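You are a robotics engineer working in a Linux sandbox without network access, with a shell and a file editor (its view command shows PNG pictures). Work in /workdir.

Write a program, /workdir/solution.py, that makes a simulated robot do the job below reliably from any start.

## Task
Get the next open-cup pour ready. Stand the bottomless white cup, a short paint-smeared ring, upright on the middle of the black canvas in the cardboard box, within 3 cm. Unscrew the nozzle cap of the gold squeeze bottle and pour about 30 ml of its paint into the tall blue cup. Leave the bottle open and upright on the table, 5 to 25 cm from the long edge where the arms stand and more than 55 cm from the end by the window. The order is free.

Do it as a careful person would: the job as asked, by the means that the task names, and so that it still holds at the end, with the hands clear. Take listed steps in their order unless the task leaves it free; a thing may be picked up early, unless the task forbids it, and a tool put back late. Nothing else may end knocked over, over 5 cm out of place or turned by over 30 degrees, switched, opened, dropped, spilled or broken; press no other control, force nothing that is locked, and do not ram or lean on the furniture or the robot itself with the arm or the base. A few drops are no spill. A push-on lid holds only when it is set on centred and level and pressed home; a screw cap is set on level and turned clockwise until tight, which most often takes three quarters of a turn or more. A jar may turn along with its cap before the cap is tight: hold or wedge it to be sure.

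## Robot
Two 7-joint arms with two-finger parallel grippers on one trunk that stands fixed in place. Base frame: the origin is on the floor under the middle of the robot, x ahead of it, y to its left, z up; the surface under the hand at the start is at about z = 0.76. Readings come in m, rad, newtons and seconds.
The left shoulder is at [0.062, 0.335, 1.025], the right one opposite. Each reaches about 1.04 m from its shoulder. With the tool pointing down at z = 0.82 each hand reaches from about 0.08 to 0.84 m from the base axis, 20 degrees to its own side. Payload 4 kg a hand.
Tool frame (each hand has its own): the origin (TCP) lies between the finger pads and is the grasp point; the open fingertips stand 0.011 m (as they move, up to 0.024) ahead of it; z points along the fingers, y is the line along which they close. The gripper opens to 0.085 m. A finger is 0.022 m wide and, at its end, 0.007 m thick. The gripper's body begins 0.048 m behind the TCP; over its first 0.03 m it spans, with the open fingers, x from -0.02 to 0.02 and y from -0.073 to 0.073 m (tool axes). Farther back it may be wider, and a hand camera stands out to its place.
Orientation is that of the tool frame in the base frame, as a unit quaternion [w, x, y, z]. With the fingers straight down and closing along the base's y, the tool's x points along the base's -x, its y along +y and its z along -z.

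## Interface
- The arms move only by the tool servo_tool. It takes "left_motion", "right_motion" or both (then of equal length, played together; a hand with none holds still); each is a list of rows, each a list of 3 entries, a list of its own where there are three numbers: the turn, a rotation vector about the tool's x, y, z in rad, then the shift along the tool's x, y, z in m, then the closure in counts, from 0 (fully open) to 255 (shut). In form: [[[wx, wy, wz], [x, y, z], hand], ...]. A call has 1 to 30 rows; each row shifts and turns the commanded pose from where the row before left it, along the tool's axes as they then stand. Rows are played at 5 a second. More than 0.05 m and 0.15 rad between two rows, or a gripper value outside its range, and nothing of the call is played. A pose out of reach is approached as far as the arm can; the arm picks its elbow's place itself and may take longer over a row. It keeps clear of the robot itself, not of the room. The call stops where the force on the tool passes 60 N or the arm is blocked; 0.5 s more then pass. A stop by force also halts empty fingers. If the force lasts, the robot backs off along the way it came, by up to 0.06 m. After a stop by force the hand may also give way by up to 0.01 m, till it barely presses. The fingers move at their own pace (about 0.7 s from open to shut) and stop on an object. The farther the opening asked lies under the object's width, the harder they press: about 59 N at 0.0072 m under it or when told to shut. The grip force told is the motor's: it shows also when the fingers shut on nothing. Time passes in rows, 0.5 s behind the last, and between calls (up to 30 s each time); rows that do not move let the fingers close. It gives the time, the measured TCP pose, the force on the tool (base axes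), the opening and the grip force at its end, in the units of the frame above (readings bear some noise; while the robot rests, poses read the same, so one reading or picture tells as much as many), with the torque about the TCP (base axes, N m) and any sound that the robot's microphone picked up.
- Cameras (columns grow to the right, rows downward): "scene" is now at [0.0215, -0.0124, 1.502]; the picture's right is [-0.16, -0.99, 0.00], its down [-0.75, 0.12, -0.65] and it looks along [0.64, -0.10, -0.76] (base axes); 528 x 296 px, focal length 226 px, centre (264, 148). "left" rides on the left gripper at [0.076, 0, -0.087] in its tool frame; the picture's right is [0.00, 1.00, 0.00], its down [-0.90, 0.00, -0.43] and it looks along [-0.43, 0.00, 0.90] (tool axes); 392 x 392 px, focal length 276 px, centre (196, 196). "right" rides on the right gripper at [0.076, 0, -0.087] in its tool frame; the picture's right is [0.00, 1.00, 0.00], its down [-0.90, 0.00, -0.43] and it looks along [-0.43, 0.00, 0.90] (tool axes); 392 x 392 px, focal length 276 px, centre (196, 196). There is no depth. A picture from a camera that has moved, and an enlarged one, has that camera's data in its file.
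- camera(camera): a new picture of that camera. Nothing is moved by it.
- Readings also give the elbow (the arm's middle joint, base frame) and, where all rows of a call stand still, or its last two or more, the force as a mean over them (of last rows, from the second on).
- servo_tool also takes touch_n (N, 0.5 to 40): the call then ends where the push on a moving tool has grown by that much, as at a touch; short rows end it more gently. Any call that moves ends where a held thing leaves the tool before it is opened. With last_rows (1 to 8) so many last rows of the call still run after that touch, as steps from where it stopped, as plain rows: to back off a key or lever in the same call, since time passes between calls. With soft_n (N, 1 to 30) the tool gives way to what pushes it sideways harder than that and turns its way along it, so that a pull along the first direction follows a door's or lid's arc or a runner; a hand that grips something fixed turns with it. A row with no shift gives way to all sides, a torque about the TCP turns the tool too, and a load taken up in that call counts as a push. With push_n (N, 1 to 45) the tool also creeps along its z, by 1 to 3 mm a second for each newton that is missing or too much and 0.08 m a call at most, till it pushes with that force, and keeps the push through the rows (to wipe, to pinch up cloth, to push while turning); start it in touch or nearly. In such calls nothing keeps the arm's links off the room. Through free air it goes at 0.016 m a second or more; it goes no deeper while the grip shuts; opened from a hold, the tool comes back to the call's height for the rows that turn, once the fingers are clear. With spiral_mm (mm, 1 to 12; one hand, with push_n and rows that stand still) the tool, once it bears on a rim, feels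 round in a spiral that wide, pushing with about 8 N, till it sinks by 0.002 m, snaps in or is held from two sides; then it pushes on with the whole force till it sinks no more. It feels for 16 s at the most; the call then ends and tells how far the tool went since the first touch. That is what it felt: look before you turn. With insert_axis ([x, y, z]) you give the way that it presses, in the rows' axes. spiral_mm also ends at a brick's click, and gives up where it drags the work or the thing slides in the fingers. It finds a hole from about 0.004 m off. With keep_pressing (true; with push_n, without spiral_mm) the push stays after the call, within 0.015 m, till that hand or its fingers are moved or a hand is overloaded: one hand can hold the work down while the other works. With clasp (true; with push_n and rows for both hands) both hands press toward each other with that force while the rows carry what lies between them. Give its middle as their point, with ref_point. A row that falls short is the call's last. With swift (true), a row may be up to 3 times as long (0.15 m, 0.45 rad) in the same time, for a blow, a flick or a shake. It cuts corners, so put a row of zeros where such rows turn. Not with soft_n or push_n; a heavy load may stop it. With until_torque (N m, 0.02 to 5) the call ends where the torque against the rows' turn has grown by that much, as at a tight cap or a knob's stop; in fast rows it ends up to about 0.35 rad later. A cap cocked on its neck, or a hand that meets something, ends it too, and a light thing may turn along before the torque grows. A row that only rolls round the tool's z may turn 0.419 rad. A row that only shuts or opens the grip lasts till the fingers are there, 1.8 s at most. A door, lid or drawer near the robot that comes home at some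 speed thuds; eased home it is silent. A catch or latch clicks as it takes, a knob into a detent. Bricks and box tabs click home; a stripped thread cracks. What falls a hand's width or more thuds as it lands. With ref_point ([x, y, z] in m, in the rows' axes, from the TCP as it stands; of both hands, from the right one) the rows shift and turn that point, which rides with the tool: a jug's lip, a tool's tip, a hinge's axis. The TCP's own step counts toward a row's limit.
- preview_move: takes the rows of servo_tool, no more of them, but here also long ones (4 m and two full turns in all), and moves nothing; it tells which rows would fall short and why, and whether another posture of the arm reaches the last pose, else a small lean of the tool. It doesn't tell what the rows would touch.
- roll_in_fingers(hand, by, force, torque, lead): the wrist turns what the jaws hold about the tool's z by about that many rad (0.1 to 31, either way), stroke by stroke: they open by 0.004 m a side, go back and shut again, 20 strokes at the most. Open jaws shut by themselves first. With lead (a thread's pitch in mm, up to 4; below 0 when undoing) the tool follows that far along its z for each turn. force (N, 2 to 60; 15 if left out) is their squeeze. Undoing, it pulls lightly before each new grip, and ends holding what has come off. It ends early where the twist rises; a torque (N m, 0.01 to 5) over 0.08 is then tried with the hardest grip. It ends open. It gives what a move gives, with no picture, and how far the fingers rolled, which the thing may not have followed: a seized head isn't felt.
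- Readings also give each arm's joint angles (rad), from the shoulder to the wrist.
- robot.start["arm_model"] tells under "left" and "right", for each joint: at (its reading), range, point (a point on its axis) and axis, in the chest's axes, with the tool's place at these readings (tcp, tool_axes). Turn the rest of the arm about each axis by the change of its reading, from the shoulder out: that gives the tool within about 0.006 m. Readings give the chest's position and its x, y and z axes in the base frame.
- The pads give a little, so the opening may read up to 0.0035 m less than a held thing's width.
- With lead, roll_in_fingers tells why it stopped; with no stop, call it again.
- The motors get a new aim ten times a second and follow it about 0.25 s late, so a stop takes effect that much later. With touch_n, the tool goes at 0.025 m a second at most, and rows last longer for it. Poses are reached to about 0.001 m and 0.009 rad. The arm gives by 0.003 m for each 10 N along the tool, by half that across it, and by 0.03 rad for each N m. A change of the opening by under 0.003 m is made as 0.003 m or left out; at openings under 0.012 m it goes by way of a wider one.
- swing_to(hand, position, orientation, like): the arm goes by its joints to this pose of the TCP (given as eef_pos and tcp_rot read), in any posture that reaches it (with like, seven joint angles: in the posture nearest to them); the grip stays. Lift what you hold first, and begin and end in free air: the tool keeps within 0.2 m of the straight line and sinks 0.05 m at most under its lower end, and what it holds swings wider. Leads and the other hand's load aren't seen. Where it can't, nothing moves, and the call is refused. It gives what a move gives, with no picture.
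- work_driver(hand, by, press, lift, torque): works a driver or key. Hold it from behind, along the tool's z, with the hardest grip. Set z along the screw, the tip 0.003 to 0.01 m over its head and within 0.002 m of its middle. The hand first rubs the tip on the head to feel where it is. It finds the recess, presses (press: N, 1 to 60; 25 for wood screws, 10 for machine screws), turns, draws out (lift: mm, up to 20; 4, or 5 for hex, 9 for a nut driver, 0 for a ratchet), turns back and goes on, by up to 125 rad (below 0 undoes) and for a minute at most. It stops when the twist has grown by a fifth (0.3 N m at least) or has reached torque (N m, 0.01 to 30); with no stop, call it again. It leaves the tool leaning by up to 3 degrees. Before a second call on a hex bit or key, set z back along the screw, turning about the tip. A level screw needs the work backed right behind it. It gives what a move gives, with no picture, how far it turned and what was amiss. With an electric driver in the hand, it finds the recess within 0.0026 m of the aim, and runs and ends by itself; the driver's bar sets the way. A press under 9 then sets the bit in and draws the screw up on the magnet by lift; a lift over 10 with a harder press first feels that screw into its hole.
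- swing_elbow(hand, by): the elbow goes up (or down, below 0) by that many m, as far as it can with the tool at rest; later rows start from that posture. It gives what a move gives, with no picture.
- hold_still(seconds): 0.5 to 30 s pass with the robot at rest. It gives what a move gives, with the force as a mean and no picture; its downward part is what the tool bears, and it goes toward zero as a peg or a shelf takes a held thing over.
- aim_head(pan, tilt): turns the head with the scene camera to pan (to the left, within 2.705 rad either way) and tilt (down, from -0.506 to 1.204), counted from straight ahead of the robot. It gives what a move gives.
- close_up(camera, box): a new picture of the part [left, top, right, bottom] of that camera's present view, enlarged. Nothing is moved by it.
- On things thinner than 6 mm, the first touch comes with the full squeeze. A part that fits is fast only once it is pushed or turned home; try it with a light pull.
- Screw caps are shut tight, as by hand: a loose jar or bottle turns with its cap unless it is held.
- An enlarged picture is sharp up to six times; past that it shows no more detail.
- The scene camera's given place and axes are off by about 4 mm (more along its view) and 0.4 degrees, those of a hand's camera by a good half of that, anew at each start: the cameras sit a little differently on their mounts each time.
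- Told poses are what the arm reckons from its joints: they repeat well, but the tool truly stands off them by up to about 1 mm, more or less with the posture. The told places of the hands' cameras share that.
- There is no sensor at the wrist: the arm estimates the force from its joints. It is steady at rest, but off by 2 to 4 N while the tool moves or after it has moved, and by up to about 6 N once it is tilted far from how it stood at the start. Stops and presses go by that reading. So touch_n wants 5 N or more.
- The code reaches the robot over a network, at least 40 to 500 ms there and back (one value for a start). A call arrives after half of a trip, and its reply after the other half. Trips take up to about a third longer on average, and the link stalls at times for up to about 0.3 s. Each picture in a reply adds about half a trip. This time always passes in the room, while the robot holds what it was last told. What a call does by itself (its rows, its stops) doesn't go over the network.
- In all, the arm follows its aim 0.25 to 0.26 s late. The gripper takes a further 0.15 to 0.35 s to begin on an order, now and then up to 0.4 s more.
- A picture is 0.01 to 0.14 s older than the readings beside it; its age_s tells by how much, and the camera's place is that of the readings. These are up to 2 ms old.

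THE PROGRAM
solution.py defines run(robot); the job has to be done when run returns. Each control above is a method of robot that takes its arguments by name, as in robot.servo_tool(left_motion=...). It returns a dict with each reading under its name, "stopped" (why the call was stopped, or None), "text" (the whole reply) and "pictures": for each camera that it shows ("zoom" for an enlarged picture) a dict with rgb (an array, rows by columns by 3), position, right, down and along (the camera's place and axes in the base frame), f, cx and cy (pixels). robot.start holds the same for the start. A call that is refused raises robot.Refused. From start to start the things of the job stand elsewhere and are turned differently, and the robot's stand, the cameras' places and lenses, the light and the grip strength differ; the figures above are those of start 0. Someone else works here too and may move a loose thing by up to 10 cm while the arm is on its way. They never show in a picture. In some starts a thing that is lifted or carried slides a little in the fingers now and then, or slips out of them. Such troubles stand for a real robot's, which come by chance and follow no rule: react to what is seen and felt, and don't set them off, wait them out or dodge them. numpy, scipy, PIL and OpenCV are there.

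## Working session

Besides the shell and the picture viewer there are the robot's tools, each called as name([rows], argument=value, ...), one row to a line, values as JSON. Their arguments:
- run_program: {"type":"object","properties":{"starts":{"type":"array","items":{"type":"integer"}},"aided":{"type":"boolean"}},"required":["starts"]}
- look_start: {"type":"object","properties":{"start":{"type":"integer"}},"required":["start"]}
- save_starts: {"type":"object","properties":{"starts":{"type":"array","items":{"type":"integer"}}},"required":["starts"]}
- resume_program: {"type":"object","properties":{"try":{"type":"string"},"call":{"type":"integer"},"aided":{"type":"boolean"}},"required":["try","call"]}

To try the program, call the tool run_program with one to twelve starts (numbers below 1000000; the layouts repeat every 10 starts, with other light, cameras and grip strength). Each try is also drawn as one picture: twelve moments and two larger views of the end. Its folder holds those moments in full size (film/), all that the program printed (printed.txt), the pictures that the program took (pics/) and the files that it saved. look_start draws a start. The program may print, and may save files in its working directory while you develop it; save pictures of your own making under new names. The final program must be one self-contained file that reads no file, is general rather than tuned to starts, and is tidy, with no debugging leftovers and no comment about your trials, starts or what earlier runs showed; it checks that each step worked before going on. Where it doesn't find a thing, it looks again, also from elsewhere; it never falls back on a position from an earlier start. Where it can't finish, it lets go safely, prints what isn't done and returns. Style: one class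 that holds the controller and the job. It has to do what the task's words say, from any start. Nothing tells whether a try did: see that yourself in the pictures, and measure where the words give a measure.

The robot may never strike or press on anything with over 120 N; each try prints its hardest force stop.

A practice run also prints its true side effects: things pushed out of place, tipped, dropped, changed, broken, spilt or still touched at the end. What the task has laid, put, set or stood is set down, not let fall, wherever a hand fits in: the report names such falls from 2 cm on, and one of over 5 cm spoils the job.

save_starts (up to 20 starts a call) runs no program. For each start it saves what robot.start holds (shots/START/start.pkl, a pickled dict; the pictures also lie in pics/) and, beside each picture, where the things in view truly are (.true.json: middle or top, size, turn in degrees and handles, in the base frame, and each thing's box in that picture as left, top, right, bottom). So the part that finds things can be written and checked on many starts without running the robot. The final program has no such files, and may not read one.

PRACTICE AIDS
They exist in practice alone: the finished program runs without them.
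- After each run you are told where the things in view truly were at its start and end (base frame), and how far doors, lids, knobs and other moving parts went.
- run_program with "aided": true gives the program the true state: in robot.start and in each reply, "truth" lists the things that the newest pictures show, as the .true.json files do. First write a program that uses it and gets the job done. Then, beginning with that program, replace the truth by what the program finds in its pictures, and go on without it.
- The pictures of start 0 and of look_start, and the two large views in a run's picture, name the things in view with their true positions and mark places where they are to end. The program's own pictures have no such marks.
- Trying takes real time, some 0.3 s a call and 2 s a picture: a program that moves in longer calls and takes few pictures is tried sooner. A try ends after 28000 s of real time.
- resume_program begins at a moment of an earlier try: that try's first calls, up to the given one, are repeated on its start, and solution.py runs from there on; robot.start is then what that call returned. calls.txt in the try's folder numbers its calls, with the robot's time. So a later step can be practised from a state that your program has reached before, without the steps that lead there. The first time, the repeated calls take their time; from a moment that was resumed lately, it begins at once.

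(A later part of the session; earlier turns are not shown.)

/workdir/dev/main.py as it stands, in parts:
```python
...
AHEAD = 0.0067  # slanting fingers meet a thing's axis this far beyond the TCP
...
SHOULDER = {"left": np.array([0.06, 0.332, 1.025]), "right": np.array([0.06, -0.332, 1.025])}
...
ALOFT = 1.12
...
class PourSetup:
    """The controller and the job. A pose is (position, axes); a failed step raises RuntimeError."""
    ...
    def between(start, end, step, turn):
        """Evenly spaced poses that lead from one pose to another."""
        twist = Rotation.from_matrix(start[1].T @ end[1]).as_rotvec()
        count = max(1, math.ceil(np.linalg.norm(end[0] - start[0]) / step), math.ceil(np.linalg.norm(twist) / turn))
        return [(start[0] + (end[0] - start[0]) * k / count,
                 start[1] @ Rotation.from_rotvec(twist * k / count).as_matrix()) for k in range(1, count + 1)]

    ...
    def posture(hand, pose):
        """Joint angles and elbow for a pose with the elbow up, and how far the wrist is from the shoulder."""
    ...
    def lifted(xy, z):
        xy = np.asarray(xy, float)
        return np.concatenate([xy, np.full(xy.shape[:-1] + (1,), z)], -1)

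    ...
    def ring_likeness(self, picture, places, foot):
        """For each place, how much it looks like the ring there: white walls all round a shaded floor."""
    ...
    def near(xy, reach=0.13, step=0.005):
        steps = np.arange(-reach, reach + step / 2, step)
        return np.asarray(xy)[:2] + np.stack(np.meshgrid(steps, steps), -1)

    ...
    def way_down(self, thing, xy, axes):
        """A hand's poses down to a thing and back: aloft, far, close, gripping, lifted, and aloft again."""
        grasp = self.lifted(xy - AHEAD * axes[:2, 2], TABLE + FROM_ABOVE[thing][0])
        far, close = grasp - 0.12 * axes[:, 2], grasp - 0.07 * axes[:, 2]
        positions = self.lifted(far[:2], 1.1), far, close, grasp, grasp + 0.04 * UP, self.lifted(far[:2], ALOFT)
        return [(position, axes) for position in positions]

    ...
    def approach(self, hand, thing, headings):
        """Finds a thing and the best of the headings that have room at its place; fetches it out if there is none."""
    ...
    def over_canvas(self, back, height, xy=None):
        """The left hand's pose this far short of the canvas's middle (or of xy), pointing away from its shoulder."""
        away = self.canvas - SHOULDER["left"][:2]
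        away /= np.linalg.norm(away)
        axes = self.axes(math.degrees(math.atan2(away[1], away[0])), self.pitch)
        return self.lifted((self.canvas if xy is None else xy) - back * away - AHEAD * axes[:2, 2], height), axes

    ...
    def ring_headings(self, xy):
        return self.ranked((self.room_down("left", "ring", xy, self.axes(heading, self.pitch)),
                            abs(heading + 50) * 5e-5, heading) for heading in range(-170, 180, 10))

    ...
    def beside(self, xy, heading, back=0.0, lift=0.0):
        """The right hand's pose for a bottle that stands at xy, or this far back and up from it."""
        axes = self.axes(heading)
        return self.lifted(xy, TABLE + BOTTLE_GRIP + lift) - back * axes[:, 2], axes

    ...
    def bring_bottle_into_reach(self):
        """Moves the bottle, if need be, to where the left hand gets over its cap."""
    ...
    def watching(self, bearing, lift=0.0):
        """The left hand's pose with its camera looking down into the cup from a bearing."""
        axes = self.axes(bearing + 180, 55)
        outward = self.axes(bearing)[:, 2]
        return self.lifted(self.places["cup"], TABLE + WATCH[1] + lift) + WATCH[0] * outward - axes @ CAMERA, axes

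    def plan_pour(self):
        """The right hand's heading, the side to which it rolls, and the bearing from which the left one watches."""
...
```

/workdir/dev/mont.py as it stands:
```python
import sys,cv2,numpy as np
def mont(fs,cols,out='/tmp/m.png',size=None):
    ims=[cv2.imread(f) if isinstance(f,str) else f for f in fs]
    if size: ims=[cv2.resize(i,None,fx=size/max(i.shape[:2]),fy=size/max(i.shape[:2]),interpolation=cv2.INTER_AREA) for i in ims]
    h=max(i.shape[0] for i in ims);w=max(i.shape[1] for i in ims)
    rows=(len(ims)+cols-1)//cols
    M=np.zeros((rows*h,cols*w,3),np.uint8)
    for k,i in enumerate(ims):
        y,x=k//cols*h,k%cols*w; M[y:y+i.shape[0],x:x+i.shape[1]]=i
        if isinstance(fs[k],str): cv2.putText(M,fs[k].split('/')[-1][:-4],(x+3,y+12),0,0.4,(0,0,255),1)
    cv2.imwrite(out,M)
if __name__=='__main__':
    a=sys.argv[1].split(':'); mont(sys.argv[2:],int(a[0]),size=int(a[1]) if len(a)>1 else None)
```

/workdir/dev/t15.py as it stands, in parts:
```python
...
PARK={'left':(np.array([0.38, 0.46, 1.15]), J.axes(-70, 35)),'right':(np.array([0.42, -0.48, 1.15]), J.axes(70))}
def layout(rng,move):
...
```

```bash
cd /workdir/runs; ls -d */ | wc -l; grep -H "slipped" */printed.txt | cut -c1-130; echo; grep -l "" */printed.txt | cut -c1-3 | uniq -c | tr '\n' ' '
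```

```text
146
011_start26/printed.txt:put_aside: the ring slipped out of the fingers
012_start33/printed.txt:place_ring: the ring slipped out of the fingers
012_start36/printed.txt:place_ring: the ring slipped out of the fingers
017_start77/printed.txt:open_bottle: the cap slipped out of the fingers
019_start50/printed.txt:place_ring: the ring slipped out of the fingers
021_start102/printed.txt:pour: the bottle slipped out of the fingers
021_start104/printed.txt:pour: the bottle slipped out of the fingers
024_start226/printed.txt:shove: the bottle slipped out of the fingers
024_start226/printed.txt:shove: the bottle slipped out of the fingers
026_start120/printed.txt:place_ring: the ring slipped out of the fingers
026_start125/printed.txt:open_bottle: the bottle slipped out of the fingers

      1 002       1 003       1 004       1 005       1 006       1 007       1 008       2 009       1 010       4 011      10 012      12 013       4 014       6 015       6 016      10 017      12 018      12 019       8 020      10 021       4 022       6 023       7 024      10 025      12 026       1 027       1 028       1 029 
```

```bash
cd /workdir/dev; cat > ../solution.py <<'E'
import numpy as np
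from scipy.spatial.transform import Rotation
def axes(heading, pitch=0.0, roll=0.0):
    level = np.array([[0, 0, 1], [0, -1, 0], [1, 0, 0]])
    return (Rotation.from_euler("ZY", [heading, pitch], degrees=True).as_matrix() @ level)
def run(robot):
    s = robot.start
    print({k: s.get(k) for k in ("clock","left_eef_pos","left_opening","left_grip_force")})
    for pos, ax in (([0.62, 0.14, 1.12], axes(-15, 75)), ([0.66, 0.14, 1.12], axes(-15, 95))):
        x, y, z, w = Rotation.from_matrix(ax).as_quat().tolist()
        robot.swing_to(hand="left", position=pos, orientation=[w, x, y, z])
        r = robot.camera(camera="left")
        for t in r.get("truth") or []:
            if "bottomless" in str(t) or "box" in t["name"] or "spinner" in t["name"]: print(t)
E
```

```text
(no output)
```

resume_program(try="026_start120", call=30, aided=true)

```text
start 120: the program crashed; ended at 68 s after 3 calls; force stops 0; side effects: open cup was dropped, not set down; picture: runs/030_start120/film.png
truly, at the start (base frame, m): bottomless plastic cup middle [0.386, 0.329, 0.779], turned -85.0 degrees; wet black canvas middle [0.918, 0.047, 0.827], turned -48.0 degrees; gold paint bottle middle [0.437, -0.163, 0.839], turned 24.0 degrees; blue rinsing cup middle [0.44, 0.029, 0.815], turned -139.0 degrees; table front edge top [0.405, -0.15, 0.76], turned -90.0 degrees; gold paint bottle nozzle cap middle [0.437, -0.163, 0.928], turned 24.0 degrees
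truly, at the end (base frame, m): bottomless plastic cup middle [0.622, 0.135, 0.786], turned -32.0 degrees; wet black canvas middle [0.918, 0.047, 0.827], turned -48.0 degrees; gold paint bottle middle [0.437, -0.163, 0.839], turned 24.0 degrees; blue rinsing cup middle [0.44, 0.029, 0.815], turned -139.0 degrees; table front edge top [0.405, -0.15, 0.76], turned -90.0 degrees; black paint bottle nozzle cap middle [0.7, -0.502, 0.978], turned -105.0 degrees; gold paint bottle nozzle cap middle [0.437, -0.163, 0.928], turned 24.0 degrees; black paint bottle middle [0.7, -0.502, 0.864], turned -105.0 degrees; cardboard splash box middle [0.897, 0.075, 0.871], turned -90.0 degrees; white mixing cup middle [0.65, -0.61, 0.808], turned -90.0 degrees; paint spinner middle [0.9, 0.05, 0.795], turned to -0.0 degrees (shut 0.0, open 360.0)
truly, parts that move: paint spinner turns from 0 (shut) to 360 (open) degrees: -0 at the start, -0 to -0 on the way, -0 at the end
{'clock': 63.0, 'left_eef_pos': [0.6331, 0.1374, 1.1198], 'left_opening': 0.0752, 'left_grip_force': 0.0}
{'name': 'bottomless plastic cup', 'centre': [0.622, 0.135, 0.786], 'size': [0.067, 0.067, 0.039], 'yaw': -32.0, 'tilt': 0, 'foot_top_z': [0.767, 0.806]}
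{'name': 'cardboard splash box', 'centre': [0.897, 0.075, 0.871], 'size': [0.755, 0.652, 0.222], 'yaw': -90.0, 'tilt': 0, 'foot_top_z': [0.76, 0.982]}
{'name': 'paint spinner', 'centre': [0.9, 0.05, 0.795], 'handles': [[0.77, 0.175, 0.795]], 'moves': 'turns', 'axis': [0.0, 0.0, 1.0], 'pivot': [0.9, 0.05, 0.787], 'now': -0.0, 'shut_open': [0.0, 360.0]}
Traceback (most recent call last):
  File "solution.py", line 11, in run
    robot.swing_to(hand="left", position=pos, orientation=[w, x, y, z])
    ~~~~~~~~~~~~~~^^^^^^^^^^^^^^^^^^^^^^^^^^^^^^^^^^^^^^^^^^^^^^^^^^^^^
Refused: it found no way there; nothing moved
```

```bash
cd /workdir/runs; for d in 011_start26 012_start33 012_start36 019_start50 017_start77 024_start226; do echo "== $d"; cat $d/printed.txt | cut -c1-120 | head -8; grep -n -B5 -A3 "TROUBLE.*slipped" $d/log.txt | sed -E 's/q \[[^]]*\]//; s/el [0-9.]+//; s/F \[[^]]*\]//' | cut -c1-190; grep "MOVED" $d/log.txt | head -4 | cut -c1-170; done
```

```text
== 011_start26
place_ring: the left arm did not finish its swing
place_ring: the left arm did not finish its swing
place_ring: the left arm did not finish its swing
place_ring: the left arm did not finish its swing
put_aside: the ring slipped out of the fingers
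open_bottle: the right hand did not get where it should (it fell short)
open_bottle: the bottle did not come to stand
open_bottle: the bottle did not come to stand
      MOVED bottomless plastic cup [0.45, 0.114, 0.779] -> [0.45, 0.113, 0.844] tilt 0
      MOVED bottomless plastic cup [0.45, 0.113, 0.844] -> [0.451, 0.114, 1.094] tilt 0
      MOVED bottomless plastic cup [0.451, 0.114, 1.094] -> [0.405, 0.04, 1.093] tilt 0
      MOVED bottomless plastic cup [0.405, 0.04, 1.093] -> [0.406, 0.039, 0.779] tilt 0
== 012_start33
place_ring: the ring slipped out of the fingers
place_ring: the ring was not found
place_ring: the ring was not found
place_ring: the ring was not found
The blue cup holds about 30 ml.
Not done: standing the ring on the canvas.
40-      MOVED bottomless plastic cup [0.383, 0.334, 1.094] -> [0.383, 0.335, 1.064] tilt 15
41-25 54.0 place_ring>lift_clear>move servo_tool left [0.3836, 0.3338, 1.1198]    op 0.0585 1.6  
42-      MOVED bottomless plastic cup [0.383, 0.335, 1.064] -> [0.43, 0.177, 0.79] tilt 98
43-26 55.0 place_ring>swing swing_to left [0.3836, 0.3346, 1.1197]    op 0.0549 0.0 stopped (left hand): the held thing left the tool; the commanded pose is now the measured one 
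44-      SOUND heard: thud
45:TROUBLE the ring slipped out of the fingers
46-27 55.0 look>picture camera {'camera': 'scene'}
47-      MOVED bottomless plastic cup [0.431, 0.177, 0.79] -> [0.436, 0.181, 0.79] tilt 98
48-28 55.0 look>picture camera {'camera': 'left'}
      MOVED bottomless plastic cup [0.383, 0.335, 0.779] -> [0.383, 0.335, 0.844] tilt 0
      MOVED bottomless plastic cup [0.383, 0.335, 0.844] -> [0.383, 0.334, 1.094] tilt 0
      MOVED bottomless plastic cup [0.383, 0.334, 1.094] -> [0.383, 0.335, 1.064] tilt 15
      MOVED bottomless plastic cup [0.383, 0.335, 1.064] -> [0.43, 0.177, 0.79] tilt 98
== 012_start36
place_ring: the ring slipped out of the fingers
place_ring: the ring was not found
place_ring: the ring was not found
place_ring: the ring was not found
The blue cup holds about 30 ml.
Not done: standing the ring on the canvas.
44-27 72.8 place_ring>swing>swing swing_to left [0.6082, 0.0248, 1.2726]    op 0.0554 3.0  
45-28 ['place_ring', 'swing', 'swing'] REFUSED swing_to was refused: it found no way there; nothing moved
46-      MOVED bottomless plastic cup [0.609, 0.019, 1.26] -> [0.629, 0.046, 0.801] tilt 83
47-29 75.9 swing>swing>swing swing_to left [0.6055, 0.0206, 1.2369]    op 0.0547 0.0 stopped (left hand): the held thing left the tool; the commanded pose is now the measured one 
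48-      SOUND heard: thud
49:TROUBLE the ring slipped out of the fingers
50-      MOVED bottomless plastic cup [0.629, 0.046, 0.801] -> [0.628, 0.046, 0.796] tilt 98
51-30 75.9 look>picture camera {'camera': 'scene'}
52-31 75.9 look>picture camera {'camera': 'left'}
      MOVED bottomless plastic cup [0.45, 0.115, 0.779] -> [0.451, 0.115, 0.843] tilt 0
      MOVED bottomless plastic cup [0.451, 0.115, 0.843] -> [0.446, 0.113, 1.087] tilt 2
      MOVED bottomless plastic cup [0.446, 0.113, 1.087] -> [0.446, 0.112, 1.107] tilt 2
      MOVED bottomless plastic cup [0.446, 0.112, 1.107] -> [0.609, 0.019, 1.26] tilt 33
== 019_start50
place_ring: the ring slipped out of the fingers
The blue cup holds about 30 ml.
The job is done.
35-22 39.8 pick_ring>take_ring>move servo_tool left [0.3649, 0.3842, 0.8339]    op 0.0853 0.0   
36-23 43.2 place_ring>pick_ring>take_ring servo_tool left [0.3836, 0.3344, 0.787]    op 0.0853 0.0   
37-24 45.4 take_ring>take>grip servo_tool left [0.3835, 0.3345, 0.7872]    op 0.0525 22.1   
38-25 46.3 take_ring>take>grip servo_tool left [0.3834, 0.3344, 0.7872]    op 0.0525 22.6   
39-26 48.5 place_ring>pick_ring>move servo_tool left [0.3832, 0.3345, 0.8496]    op 0.0481 0.3 REL -42 1 59 stopped in row 6 (left hand): the held thing left the tool; the commanded pose is 
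40:TROUBLE the ring slipped out of the fingers
41-27 48.5 look>picture camera {'camera': 'scene'}
42-28 48.5 look>picture camera {'camera': 'left'}
43-29 48.5 look>picture camera {'camera': 'right'}
      MOVED bottomless plastic cup [0.388, 0.32, 0.779] -> [0.387, 0.317, 0.78] tilt 0
      MOVED gold paint bottle nozzle cap [0.437, -0.163, 0.928] -> [0.44, -0.163, 0.929] tilt 0
      MOVED gold paint bottle nozzle cap [0.44, -0.161, 0.929] -> [0.439, -0.161, 0.937] tilt 0
      MOVED gold paint bottle nozzle cap [0.439, -0.161, 0.937] -> [0.439, -0.161, 0.974] tilt 0
== 017_start77
open_bottle: the cap slipped out of the fingers
The blue cup holds about 29 ml.
The job is done.
89-    spot cup [0.3286 0.3396] [0.74] err [-1.3915  3.6455] true [0.33  0.336 0.815]
90-    choose put the cap down [(np.float64(0.062), np.float64(0.005))] [0.3326 0.     0.7835] of 28
91-      MOVED gold paint bottle nozzle cap [0.503, 0.0, 0.975] -> [0.328, 0.024, 0.797] tilt 67
92-64 165.8 open_bottle>put_aside>move servo_tool left [0.3327, -0.0002, 0.9748]    op 0.0 28.1  stopped in row 5 (left hand): the held thing left the tool; the commanded pose is now the mea
93-      SOUND heard: thud
94:TROUBLE the cap slipped out of the fingers
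95-      MOVED gold paint bottle nozzle cap [0.328, 0.024, 0.797] -> [0.319, 0.042, 0.781] tilt 125
96-65 165.8 look>picture camera {'camera': 'scene'}
97-      MOVED gold paint bottle nozzle cap [0.319, 0.042, 0.781] -> [0.31, 0.058, 0.775] tilt 111
      MOVED gold paint bottle nozzle cap [0.505, 0.001, 0.929] -> [0.503, 0.0, 0.937] tilt 0
      MOVED gold paint bottle nozzle cap [0.503, 0.0, 0.937] -> [0.503, 0.0, 0.975] tilt 0
      MOVED gold paint bottle nozzle cap [0.503, 0.0, 0.975] -> [0.328, 0.024, 0.797] tilt 67
      MOVED gold paint bottle nozzle cap [0.328, 0.024, 0.797] -> [0.319, 0.042, 0.781] tilt 125
== 024_start226
shove: the bottle slipped out of the fingers
shove: the bottle slipped out of the fingers
shoved
get_ready: the bottle was not found
get_ready: the bottle was not found
get_ready: the bottle was not found
get_ready: the bottle was not found
get_ready: the bottle was not found
57-40 110.8 pick>reach_for>move servo_tool right [0.3105, -0.1648, 0.9937]    op 0.0605 0.0   
58-41 114.3 pick>pick>reach_for servo_tool right [0.3343, -0.1663, 0.9274]    op 0.0605 0.0   
59-42 115.8 reach_for>take>grip servo_tool right [0.3348, -0.1657, 0.9279]    op 0.0364 59.5   
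60-43 116.6 reach_for>take>grip servo_tool right [0.3349, -0.1657, 0.9279]    op 0.0364 59.6   
61-44 118.5 pick>pick>move servo_tool right [0.3354, -0.1649, 0.9692]    op 0.0245 0.1  stopped in row 5 (right hand): the held thing left the tool; the commanded pose is now the measured on
62:TROUBLE the bottle slipped out of the fingers
63-45 118.5 look>picture camera {'camera': 'scene'}
64-46 118.5 look>picture camera {'camera': 'left'}
65-47 118.5 look>picture camera {'camera': 'right'}
--
88-63 158.9 pick>pick>move servo_tool right [0.3368, -0.1636, 0.9683]    op 0.0364 59.9   
89-      MOVED gold paint bottle [0.342, -0.165, 0.879] -> [0.276, -0.26, 0.786] tilt 90
90-      MOVED gold paint bottle nozzle cap [0.342, -0.165, 0.968] -> [0.244, -0.344, 0.786] tilt 90
91-64 160.5 pick>pick>move servo_tool right [0.3002, -0.1493, 1.1058]    op 0.0234 0.0  stopped in row 5 (right hand): the held thing left the tool; the commanded pose is now the measured on
92-      SOUND heard: thud, thud
93:TROUBLE the bottle slipped out of the fingers
94-65 160.5 look>picture camera {'camera': 'scene'}
95-66 160.5 look>picture camera {'camera': 'left'}
96-67 160.5 look>picture camera {'camera': 'right'}
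      MOVED gold paint bottle [0.342, -0.166, 0.839] -> [0.342, -0.165, 0.879] tilt 0
      MOVED gold paint bottle nozzle cap [0.342, -0.165, 0.929] -> [0.342, -0.165, 0.968] tilt 0
      MOVED gold paint bottle [0.342, -0.165, 0.879] -> [0.276, -0.26, 0.786] tilt 90
      MOVED gold paint bottle nozzle cap [0.342, -0.165, 0.968] -> [0.244, -0.344, 0.786] tilt 90
```

```bash
cd /workdir/runs/030_start120; ls pics; python /workdir/dev/mont.py 1:784 $(ls pics/*_left.png | tail -1)
```

```text
042_left.json
042_left.png
```

View /tmp/m.png

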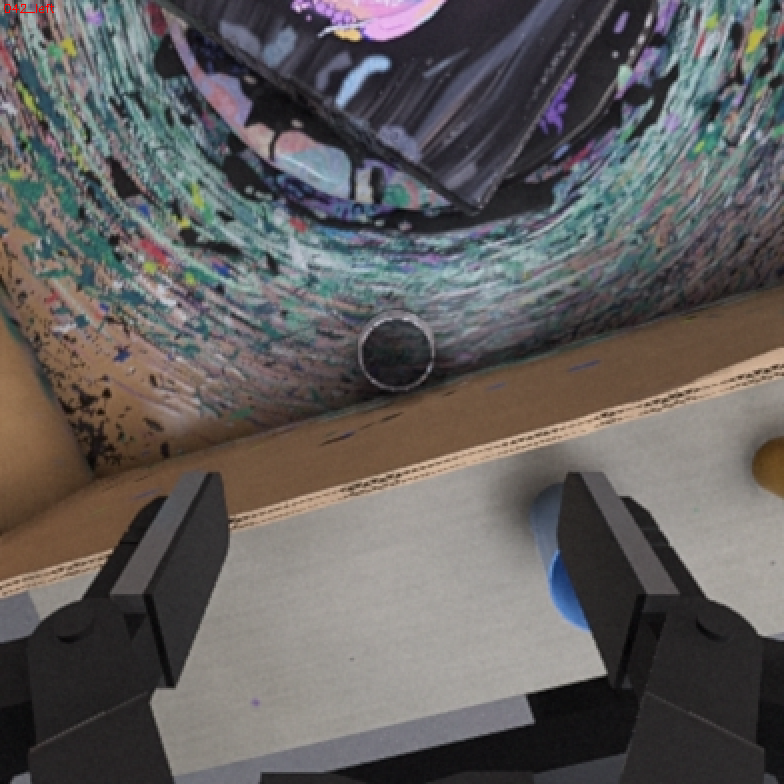

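```bash
cd /workdir/runs; for i in 0 1 2 3 4 5 6 7 8 9; do echo -n "11$i: "; sed -n 1,34p 025_start11$i/calls.txt | awk '{printf "%s%s ", ($4=="swing_to"?"S":($4=="servo_tool"?"m":($4=="camera"?"c":"."))), ($4=="swing_to"||$4=="servo_tool"? int($2):"")}'; echo; done; cat /workdir/dev/t15.py; sed -n 90,140p /workdir/dev/wrap.py
```

```text
110: S14 S29 . c c . c . c . c . c S38 m39 m42 c m43 c m45 m48 m51 m52 m54 m56 S61 S65 S68 c m71 m73 m76 m79 m81 
111: S19 m20 S37 . c c . c . c . c . c S47 m48 m51 c m52 c m54 m58 m60 m61 m62 m65 S70 S74 S77 c m80 m82 m85 m87 
112: S12 S25 . c c . c . c . c . c S36 m37 m39 c m41 c m43 m47 m49 m50 m52 m55 S60 S64 S67 c m70 m72 m76 m77 m79 
113: S12 m13 S26 . c c . c . c . c . c S32 m32 m34 c m35 c m36 m40 m41 m42 m44 m46 S50 S54 S57 c m59 m61 m64 m65 
114: S12 m13 S28 . c c . c . c . c . c S49 m50 m52 c m54 c m55 m59 m61 m62 m64 m66 S70 S75 c m78 m80 m83 m84 m86 
115: S13 S31 . c c . c . c . c . c S38 m39 m41 c m42 c m43 m47 m49 m50 m51 m54 S59 S63 S65 c m68 m70 m73 m76 m77 
116: S12 S27 . c c . c . c . c . c S47 m48 m50 c m51 c m52 m56 m57 m58 m59 m62 S66 S70 S72 c m75 m76 m79 m82 m83 
117: S14 S26 . c c . c . c . c . c S50 m50 m53 c m54 c m55 m58 m61 m61 m64 m66 S71 S75 S78 c m81 m84 m87 m88 m90 
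118: S13 S30 . c c . . c . . c . . c . c . c . c S42 m43 m45 c m46 c m47 m50 m53 m53 m55 m57 S62 S65 
119: S13 S27 . c c . c . c . c . c S52 m53 m55 c m57 c m59 m62 m64 m66 m67 m70 S75 S78 S81 c m85 m87 m90 m92 m94 
# offline planning over random layouts
import sys,time
from main import *
np.set_printoptions(precision=3,suppress=True,linewidth=200)
class R: start=None
class J(PourSetup):
    def pose(s,h): return s.at[h]
    def glance(s,*a): pass
    @property
    def state(s): return {h+'_joint angles':s.posture(h,s.at[h])[0] for h in SIDE}
    @state.setter
    def state(s,v): pass
    def release(s,h,o):
        s.notes.append('%s %.2f %.2f j7 %.1f m%.3f'%(s.held[h][0],s.depth(s.at[h][0]),s.at[h][0][1],s.posture(h,s.at[h])[0][6],s.room(h,[s.at[h]],o))); PourSetup.release(s,h,o)
    def carry_bottle(s,way): s.at['right']=way[-1]; s.way=way; s.carries+=1
    def set_down(s,h,g,sl=0): s.at[h]=g
    def regrip(s): pass
    def move(s,h,*p,**k): s.at[h]=p[-1]
    def grip(s,*a): pass
    def survey(s,t): return s.places[t]
    def lift_clear(s,h): pass
    def let_go(s,h): pass
    def pick(s,h,t,axes):
        s.at[h]=s.way_down(t,s.places.pop(t),axes)[5]; s.held[h]=(t,0); s.notes.append('fetch '+t)
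    def do_pour(s):
        for k in range(3):
            c=s.plan_pour()
            if c: return s.carry_bottle(c[3])
            s.notes.append('restand'); s.stand_bottle(lambda xy: np.linalg.norm(xy - s.pose("right")[0][:2]) > 0.05)
        raise RuntimeError('no pour')
PARK={'left':(np.array([0.38, 0.46, 1.15]), J.axes(-70, 35)),'right':(np.array([0.42, -0.48, 1.15]), J.axes(70))}
def layout(rng,move):
    j=J(R); j.edge=rng.choice([.23,.28,.33]); dy=rng.choice([0,-.05,-.1]); j.edge_slope=0; j.wall=0.3; j.edge_span=(-0.9,0.52+dy)
    j.canvas=np.array([j.edge+0.638,0.047+dy]); j.mouth=np.array([0.083,0,0]); j.pitch=42; j.carries=0
    while j.posture('left',j.over_canvas(-0.005,0.894))[2]>0.722: j.pitch-=1
    while 1:
        P={'ring':(rng.uniform(.04,.24),rng.uniform(0,j.edge_span[1]-.05)),'cup':(rng.uniform(.035,.23),rng.uniform(-.2,.35)),'bottle':(rng.uniform(.05,.24),rng.uniform(-.52,.05))}
        P={k:np.array([j.edge+v[0],v[1]]) for k,v in P.items()}
        if min(np.linalg.norm(P[a]-P[b]) for a in P for b in P if a<b)>0.11: break
    j.places=P
    if move:
        thing=rng.choice(list(P))
        while 1:
            a=rng.uniform(0,6.28); xy=P[thing]+rng.uniform(0.05,0.1)*np.array([np.cos(a),np.sin(a)]); r=BULK[thing][0]
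            if r<j.depth(xy)<0.3-r-0.01 and xy[1]<j.edge_span[1]-r and all(np.linalg.norm(xy-v)>r+BULK[k][0]+0.01 for k,v in P.items() if k!=thing):
                P[thing]=xy; break
    return j
if __name__=='__main__':
  for n in range(int(sys.argv[1]),int(sys.argv[2])):
    j=layout(np.random.default_rng(n),n%2); P=dict(j.places); j.at=dict(PARK); j.notes=[]; bad=[]
    try: j.approach("left","ring",j.ring_headings)
    except RuntimeError as e: bad.append(str(e))
    j.places.pop('ring',0); j.at=dict(PARK); j.held['left']=None
    try:
        xy,h=j.approach("right","bottle",j.bottle_headings); j.places.pop('bottle'); j.at['right']=j.beside(xy,h)
        j.bring_bottle_into_reach()
        xy,h=j.at['right'][0][:2],j.heading()
        right=j.body('right',j.at['right'],BOTTLE_WIDTH)
        m=j.room('left',[j.over_cap(xy,h,TABLE+z) for z in (CAP_FOOT+CAP_GRIP,.22)],AROUND_CAP)
        if m<-0.0065: bad.append('cap margin %.3f'%m)
        j.at['left']=(j.lifted(xy,TABLE+.215),j.axes(n*77.7,90)); j.held['left']=('cap',0.037); j.put_aside()
        j.do_pour()
        j.stand_bottle()
    except RuntimeError as e: bad.append(str(e))
    print(n,'FAIL' if bad else 'ok',bad,j.notes,j.edge,round(j.edge_span[1],2),{k:(round(float(j.depth(v)),3),round(float(v[1]),3)) for k,v in P.items()},flush=True)
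        self.grip(hand, OPEN)
        self.swing(hand, (self.lifted(aloft[0][:2], 1.1), aloft[1]))
        self.play(hand, [aloft, self.beside(xy, h, 0.13, -0.02)])
        xy = self.true('cup')[:2]
        self.play(hand, [self.beside(xy, h, 0.08, -0.02), self.beside(xy, h, 0, -0.02)], step=0.015)
        self.grip(hand, 0.069)
        self.play(hand, [self.beside(xy, h, 0, 0.08)])
        sign = max((1, -1), key=lambda s: self.room(hand, [(self.beside(xy, h, 0, 0.08)[0], self.axes(h, 0, s * 150))], OPEN, skip=['cup']))
        self.play(hand, [(self.beside(xy, h, 0, 0.08)[0], self.axes(h, 0, sign * t)) for t in (70, 160)], turn=0.14)
        self.call('hold_still', seconds=15)
        self.play(hand, [(self.beside(xy, h, 0, 0.08)[0], self.axes(h, 0, sign * t)) for t in (70, 0)], turn=0.14)
        self.call('hold_still', seconds=3)
        self.look('scene'); self.zoom('scene', self.circle(xy, 0.93, 0.09)); self.look(hand)
        self.look('scene')


def run(robot):
    d = Dev(robot)
    try:
        if MODE == 'ring':
            d.attempt(d.get_ready); print(d.attempt(d.place_ring)); return
        if MODE == 'wall':
            d.attempt(d.get_ready); d.survey('ring')
            rng = np.random.default_rng(int(1e4 * abs(d.places['cup'][0])))
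            for hand, thing in (('left', 'ring'), ('right', 'bottle')):
                def shove(): d.shove(hand, thing, rng.uniform(0.232, 0.247))
                d.attempt(shove, 2)
            d.places.pop('ring', None); d.say('SHOVED'); print('shoved')
        d.run()
        if MODE == 'dump': d.dump()
    except Exception:
        d.say(traceback.format_exc()); print(traceback.format_exc()[-600:])
```

```bash
cd /workdir/dev; cat t16.py | head -30; cat > t19.py <<'E'
import sys
from t15 import *
L=[(.28,0,(.386,.329),(.437,-.163),(.44,.029)),(.28,-.1,(.442,.029),(.447,-.452),(.371,-.135)),(.28,-.05,(.467,.422),(.458,-.101),(.322,.12)),(.28,0,(.384,.336),(.362,-.232),(.388,.067)),(.33,-.05,(.554,.163),(.404,-.318),(.38,-.013)),(.23,-.1,(.288,.269),(.413,-.493),(.359,-.11)),(.23,0,(.449,.114),(.341,-.166),(.261,.194)),(.28,0,(.311,.228),(.503,.001),(.33,.336)),(.23,-.05,(.406,.308),(.356,-.217),(.315,-.016)),(.23,0,(.463,.165),(.33,-.369),(.456,-.128))]
def real(i):
    j=layout(np.random.default_rng(0),0); e,dy,r,b,c=L[i]; j.edge=e; j.edge_span=(-0.77+dy-0.1,0.47+dy+0.03); j.canvas=np.array([e+.638,.047+dy]); j.pitch=42
    while j.posture('left',j.over_canvas(-0.005,0.894))[2]>0.722: j.pitch-=1
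    j.places={'ring':np.array(r),'bottle':np.array(b),'cup':np.array(c)}; j.at=dict(PARK); j.notes=[]; return j
def pos(j,pose):
    q=j.posture('left',pose)[0].copy()
    if q[5]<0: q[5]*=-1; q[[4,6]]-=np.copysign(np.pi,q[[4,6]])
    return q[[0,1,3,4,5,6]]
if __name__=='__main__':
  np.set_printoptions(precision=2)
  for i in range(10):
    j=real(i); h=j.ring_headings(j.places['ring'])[0]; w=j.way_down('ring',j.places['ring'],j.axes(h,j.pitch))
    print(i,'h',h,'pitch',j.pitch,'grasp',pos(j,w[3]),'aloft',pos(j,w[5]),'canvas',pos(j,j.over_canvas(.3,ALOFT)))
    print('    j5,j6,j7 on the way',' '.join('%.1f,%.1f,%.1f'%tuple(pos(j,p)[3:]) for p in j.between(w[5],j.over_canvas(.3,ALOFT),0.07,0.3)))
    j.places.pop('ring'); xy,hh=j.approach("right","bottle",j.bottle_headings); j.places.pop('bottle'); j.at['right']=j.beside(xy,hh); j.bring_bottle_into_reach()
    c=j.plan_pour(); print('    bottle at',j.at['right'][0][:2],'plan',c[:3],'watch',pos(j,j.watching(c[2],.1)),pos(j,j.watching(c[2])))
  print('park',pos(j,PARK['left']))
E
python t19.py
```

```text
# offline planning: the ten layouts with one thing moved
import sys,t15,t5
from t15 import *
def layout(rng,i,thing):
    j=t5.job(i); j.__class__=J; j.carries=0; P=j.places
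    while 1:
        a=rng.uniform(0,6.28); xy=P[thing]+rng.uniform(0.05,0.1)*np.array([np.cos(a),np.sin(a)]); r=BULK[thing][0]
        if r*0.7<j.depth(xy)<0.3-r-0.01 and xy[1]<j.edge_span[1]-r and all(np.linalg.norm(xy-v)>r+BULK[k][0]+0.01 for k,v in P.items() if k!=thing):
            P[thing]=xy; return j
for n in range(int(sys.argv[1]),int(sys.argv[2])):
    thing=['ring','cup','bottle'][n//10%3]
    j=layout(np.random.default_rng(n),n%10,thing); P=dict(j.places); j.at=dict(PARK); j.notes=[]; bad=[]
    try: j.approach("left","ring",j.ring_headings)
    except RuntimeError as e: bad.append(str(e))
    j.places.pop('ring',0); j.at=dict(PARK); j.held['left']=None
    try:
      if thing!='ring':
        xy,h=j.approach("right","bottle",j.bottle_headings); j.places.pop('bottle'); j.at['right']=j.beside(xy,h)
        j.bring_bottle_into_reach()
        xy,h=j.at['right'][0][:2],j.heading()
        j.at['left']=j.over_cap(xy,h,TABLE+.215); j.held['left']=('cap',0.037); j.put_aside()
        j.do_pour()
        j.stand_bottle()
    except RuntimeError as e: bad.append(str(e))
    print(n,thing,'FAIL' if bad else 'ok',bad,j.notes,j.edge,{k:(round(float(j.depth(v)),3),round(float(v[1]),3)) for k,v in P.items()},flush=True)
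0 h -70 pitch 42 grasp [-0.72  0.84  2.26 -1.16  0.86  3.08] aloft [-0.95  0.18  1.75 -0.67  1.73  2.25] canvas [ 0.32  0.18  1.75 -0.    0.37  0.  ]
    j5,j6,j7 on the way -0.8,1.5,2.1 -0.9,1.3,1.8 -0.9,1.0,1.6 -0.9,0.7,1.3 -0.6,0.5,0.8 -0.0,0.4,0.0
    bottle at [ 0.44 -0.16] plan (100, 1, 100) watch [ 0.01  0.04  1.71 -0.62  1.32  1.53] [ 0.01  0.13  1.96 -0.71  1.05  1.75]
1 h -80 pitch 42 grasp [ 0.21  0.84  2.19 -1.86  0.8   3.  ] aloft [-0.05  0.08  1.87 -0.9   1.23  1.79] canvas [ 0.42  0.26  1.65  0.    0.39 -0.  ]
    j5,j6,j7 on the way -0.9,1.0,1.6 -0.9,0.7,1.3 -0.6,0.5,0.8 0.0,0.4,-0.0
    bottle at [ 0.37 -0.25] plan (110, 1, 110) watch [ 0.72 -0.08  1.83 -0.37  0.87  0.67] [ 0.72  0.01  2.09 -0.55  0.56  0.9 ]
2 h -50 pitch 42 grasp [-0.81  0.85  2.11 -1.31  0.87  2.91] aloft [-1.04  0.23  1.69 -0.78  1.57  2.05] canvas [ 0.37  0.22  1.71  0.    0.38 -0.  ]
    j5,j6,j7 on the way -0.8,1.4,1.9 -0.9,1.2,1.8 -0.9,1.0,1.6 -0.9,0.8,1.4 -0.8,0.6,1.1 -0.5,0.4,0.6 0.0,0.4,-0.0
    bottle at [ 0.46 -0.1 ] plan (90, -1, 90) watch [-0.34 -0.07  1.83 -0.57  1.61  1.95] [-0.34  0.02  2.08 -0.59  1.32  2.14]
3 h -70 pitch 42 grasp [-0.74  0.84  2.24 -1.13  0.86  3.07] aloft [-0.97  0.19  1.74 -0.66  1.74  2.26] canvas [ 0.32  0.18  1.75 -0.    0.37  0.  ]
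    j5,j6,j7 on the way -0.8,1.5,2.1 -0.9,1.3,1.9 -0.9,1.0,1.6 -0.9,0.7,1.3 -0.6,0.5,0.8 -0.0,0.4,0.0
    bottle at [ 0.36 -0.23] plan (110, 1, 110) watch [-0.09 -0.2   1.93 -0.61  1.3   1.45] [-0.09 -0.11  2.2  -0.71  1.01  1.69]
4 h 20 pitch 36 grasp [ 0.79  0.92  2.14  1.94  0.91 -3.04] aloft [ 1.06  0.12  1.91  1.04  1.18 -1.88] canvas [ 0.35  0.3   1.68 -0.    0.22  0.  ]
    j5,j6,j7 on the way 1.1,0.9,-1.7 1.1,0.6,-1.5 0.9,0.3,-1.1 -0.0,0.2,0.0
    bottle at [ 0.45 -0.2 ] plan (90, -1, 90) watch [ 0.13  0.03  1.72 -0.62  1.35  1.58] [ 0.13  0.12  1.97 -0.7   1.09  1.79]
5 h -100 pitch 42 grasp [-0.56  0.84  2.29 -0.83  0.85  3.13] aloft [-0.73  0.21  1.72 -0.5   1.89  2.49] canvas [ 0.44  0.16  1.78  0.    0.36 -0.  ]
    j5,j6,j7 on the way -0.7,1.7,2.3 -0.8,1.5,2.0 -0.9,1.2,1.8 -0.9,0.8,1.5 -0.7,0.5,1.0 -0.0,0.4,0.0
    bottle at [ 0.38 -0.22] plan (110, 1, 110) watch [ 0.67 -0.14  1.88 -0.39  0.9   0.71] [ 0.67 -0.05  2.15 -0.57  0.58  0.96]
6 h 30 pitch 42 grasp [ 1.06  0.86  2.08  1.37  0.86 -2.87] aloft [ 1.29  0.24  1.68  0.81  1.51 -1.99] canvas [0.34 0.07 1.88 0.   0.35 0.  ]
    j5,j6,j7 on the way 0.9,1.2,-1.8 0.9,0.9,-1.5 0.8,0.5,-1.1 -0.0,0.3,0.0
    bottle at [ 0.34 -0.17] plan (90, -1, 90) watch [-0.69 -0.11  1.86 -0.47  1.79  2.25] [-0.69 -0.02  2.12 -0.46  1.48  2.41]
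7 h 70 pitch 42 grasp [ 1.09  0.85  2.13  0.74  0.95 -2.99] aloft [ 1.24  0.32  1.56  0.52  1.92 -2.45] canvas [ 0.32  0.18  1.75 -0.    0.37  0.  ]
    j5,j6,j7 on the way 0.7,1.7,-2.2 0.8,1.5,-2.0 0.9,1.2,-1.8 0.9,0.9,-1.5 0.8,0.5,-1.0 -0.0,0.4,-0.0
    bottle at [0.5 0. ] plan (90, 1, 90) watch [-0.85  0.24  1.48 -0.41  1.88  2.39] [-0.85  0.31  1.72 -0.39  1.6   2.51]
8 h -70 pitch 42 grasp [-0.64  0.84  2.25 -1.24  0.86  3.07] aloft [-0.87  0.17  1.76 -0.7   1.68  2.19] canvas [ 0.39  0.12  1.84 -0.    0.35  0.  ]
    j5,j6,j7 on the way -0.8,1.5,2.0 -0.9,1.3,1.8 -0.9,1.0,1.6 -0.9,0.7,1.3 -0.6,0.4,0.8 0.0,0.4,0.0
    bottle at [ 0.36 -0.22] plan (120, 1, 120) watch [ 0.69 -0.44  2.07 -0.25  0.95  0.45] [ 0.69 -0.37  2.37 -0.37  0.6   0.61]
9 h 20 pitch 42 grasp [0.93 0.84 2.32 1.87 0.84 3.12] aloft [ 1.23  0.01  1.95  0.87  1.32 -1.87] canvas [0.34 0.07 1.88 0.   0.35 0.  ]
    j5,j6,j7 on the way 0.9,1.0,-1.6 0.8,0.6,-1.1 0.0,0.3,-0.0
    bottle at [ 0.38 -0.24] plan (90, 1, 90) watch [ 0.37  0.27  1.43 -0.6   1.25  1.34] [ 0.37  0.34  1.67 -0.69  1.    1.54]
park [-1.    0.33  1.56 -0.75  1.87  2.23]
```

```bash
cd /workdir/dev; cat > t20.py <<'E'
from t19 import *
def neg(j,pose):
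    q=j.posture('left',pose)[0].copy()
    if q[5]>0: q[5]*=-1; q[[4,6]]-=np.copysign(np.pi,q[[4,6]])
    return q[[0,1,3,4,5,6]]
def oc(j,back,height,sl,xy=None):
    x,y=j.canvas-SHOULDER['left'][:2]; h=math.degrees(math.atan2(y,x))+sl; axes=j.axes(h,j.pitch)
    return j.lifted((j.canvas if xy is None else xy)-back*j.axes(h)[:2,2]-AHEAD*axes[:2,2],height),axes
np.set_printoptions(precision=2)
for S in (12,18):
  for i in (0,1,4,5,7,9):
    j=real(i); j.pitch=42
    while j.posture('left',oc(j,-0.005,0.894,S))[2]>0.722: j.pitch-=1
    h=j.ring_headings(j.places['ring'])[0]; w=j.way_down('ring',j.places['ring'],j.axes(h,j.pitch))
    sl=-S*np.sign(neg(j,w[5])[3])
    way=j.between(w[5],oc(j,.3,ALOFT,sl),0.1,0.4)+[oc(j,b,z,sl) for b,z in((.2,1.06),(.12,1),(.02,.935),(0,.876))]
    print(S,i,'h',h,'pitch',j.pitch,'entry',oc(j,.3,ALOFT,sl)[0][:2],' '.join('%.1f,%.1f,%.1f'%tuple(neg(j,p)[3:]) for p in [w[5]]+way))
E
python t20.py; cat > t21.py <<'E'
import sys,json
from main import *
class R: start=None
def load(f):
    p={k:(np.array(v) if isinstance(v,list) else v) for k,v in json.load(open(f[:-4]+'.json')).items()}
    p['rgb']=cv2.imread(f)[:,:,::-1].copy(); return p
j=PourSetup(R); p=load('../runs/030_start120/pics/042_left.png')
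g=j.near((0.75,0.1),0.3,0.004).reshape(-1,2); g=g[g[:,0]>0.61]
l=j.ring_likeness(p,g,0.767); d=np.linalg.norm(g-[0.622,0.135],axis=1)
print('true',l[d<0.01].max(),g[d<0.01][l[d<0.01].argmax()],'false',l[d>0.03].max(),g[d>0.03][l[d>0.03].argmax()],p['position'])
E
python t21.py
```

```text
12 0 h -70 pitch 42 entry [0.65 0.2 ] 2.5,-1.7,-0.9 2.3,-1.5,-1.1 2.2,-1.2,-1.4 2.2,-0.8,-1.7 2.4,-0.6,-2.2 2.4,-0.5,-2.2 2.5,-0.4,-2.3 2.7,-0.5,-2.5 2.6,-0.4,-2.5
12 1 h -80 pitch 42 entry [0.67 0.13] 2.2,-1.2,-1.4 2.2,-1.0,-1.6 2.3,-0.8,-1.8 2.5,-0.6,-2.2 2.5,-0.5,-2.3 2.6,-0.5,-2.4 2.8,-0.6,-2.6 2.8,-0.6,-2.6
12 4 h 20 pitch 34 entry [0.67 0.04] -2.1,-1.2,1.2 -2.0,-0.9,1.4 -2.0,-0.7,1.5 -2.1,-0.5,1.8 -2.1,-0.4,1.9 -2.1,-0.3,2.0 -2.5,-0.4,2.4 -2.6,-0.4,2.4
12 5 h -100 pitch 42 entry [0.63 0.13] 2.6,-1.9,-0.7 2.4,-1.7,-1.0 2.3,-1.3,-1.3 2.2,-0.9,-1.6 2.4,-0.6,-2.1 2.4,-0.4,-2.2 2.4,-0.4,-2.2 2.6,-0.4,-2.5 2.6,-0.4,-2.4
12 7 h 70 pitch 42 entry [0.61 0.08] -2.6,-1.9,0.7 -2.4,-1.7,1.0 -2.3,-1.4,1.3 -2.2,-1.0,1.6 -2.4,-0.6,2.2 -2.4,-0.5,2.2 -2.5,-0.4,2.3 -2.7,-0.5,2.5 -2.6,-0.4,2.5
12 9 h 20 pitch 42 entry [0.57 0.09] -2.3,-1.3,1.3 -2.2,-0.9,1.6 -2.4,-0.6,2.1 -2.3,-0.4,2.1 -2.3,-0.3,2.1 -2.5,-0.4,2.3 -2.4,-0.3,2.2
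18 0 h -70 pitch 42 entry [0.67 0.23] 2.5,-1.7,-0.9 2.3,-1.5,-1.1 2.2,-1.2,-1.4 2.2,-1.0,-1.6 2.3,-0.7,-2.0 2.3,-0.6,-2.0 2.4,-0.5,-2.1 2.5,-0.6,-2.3 2.5,-0.5,-2.3
18 1 h -80 pitch 39 entry [0.69 0.15] 2.2,-1.2,-1.3 2.1,-1.1,-1.4 2.2,-0.9,-1.6 2.3,-0.7,-1.9 2.3,-0.6,-2.0 2.3,-0.5,-2.0 2.5,-0.6,-2.3 2.5,-0.6,-2.3
18 4 h -50 pitch 31 entry [0.73 0.19] 1.9,-1.1,-1.2 1.9,-0.9,-1.3 1.9,-0.7,-1.4 1.9,-0.6,-1.6 1.9,-0.5,-1.6 1.9,-0.5,-1.7 2.3,-0.5,-2.1 2.3,-0.5,-2.1
18 5 h -100 pitch 42 entry [0.65 0.16] 2.6,-1.9,-0.7 2.4,-1.7,-1.0 2.3,-1.4,-1.2 2.2,-1.1,-1.5 2.3,-0.7,-1.9 2.3,-0.6,-2.0 2.3,-0.5,-2.0 2.5,-0.5,-2.3 2.5,-0.5,-2.2
18 7 h 70 pitch 42 entry [0.61 0.05] -2.6,-1.9,0.7 -2.4,-1.7,1.0 -2.3,-1.4,1.2 -2.2,-1.1,1.5 -2.3,-0.7,2.0 -2.3,-0.6,2.0 -2.4,-0.5,2.1 -2.5,-0.6,2.3 -2.5,-0.5,2.3
18 9 h 20 pitch 42 entry [0.56 0.05] -2.3,-1.3,1.3 -2.2,-1.1,1.5 -2.2,-0.9,1.6 -2.3,-0.7,1.9 -2.2,-0.6,1.9 -2.2,-0.5,1.9 -2.3,-0.5,2.1 -2.3,-0.4,2.0
true 0.9255947 [0.622 0.136] false 0.58963317 [0.818 0.164] [0.6685 0.1269 1.2237]
```

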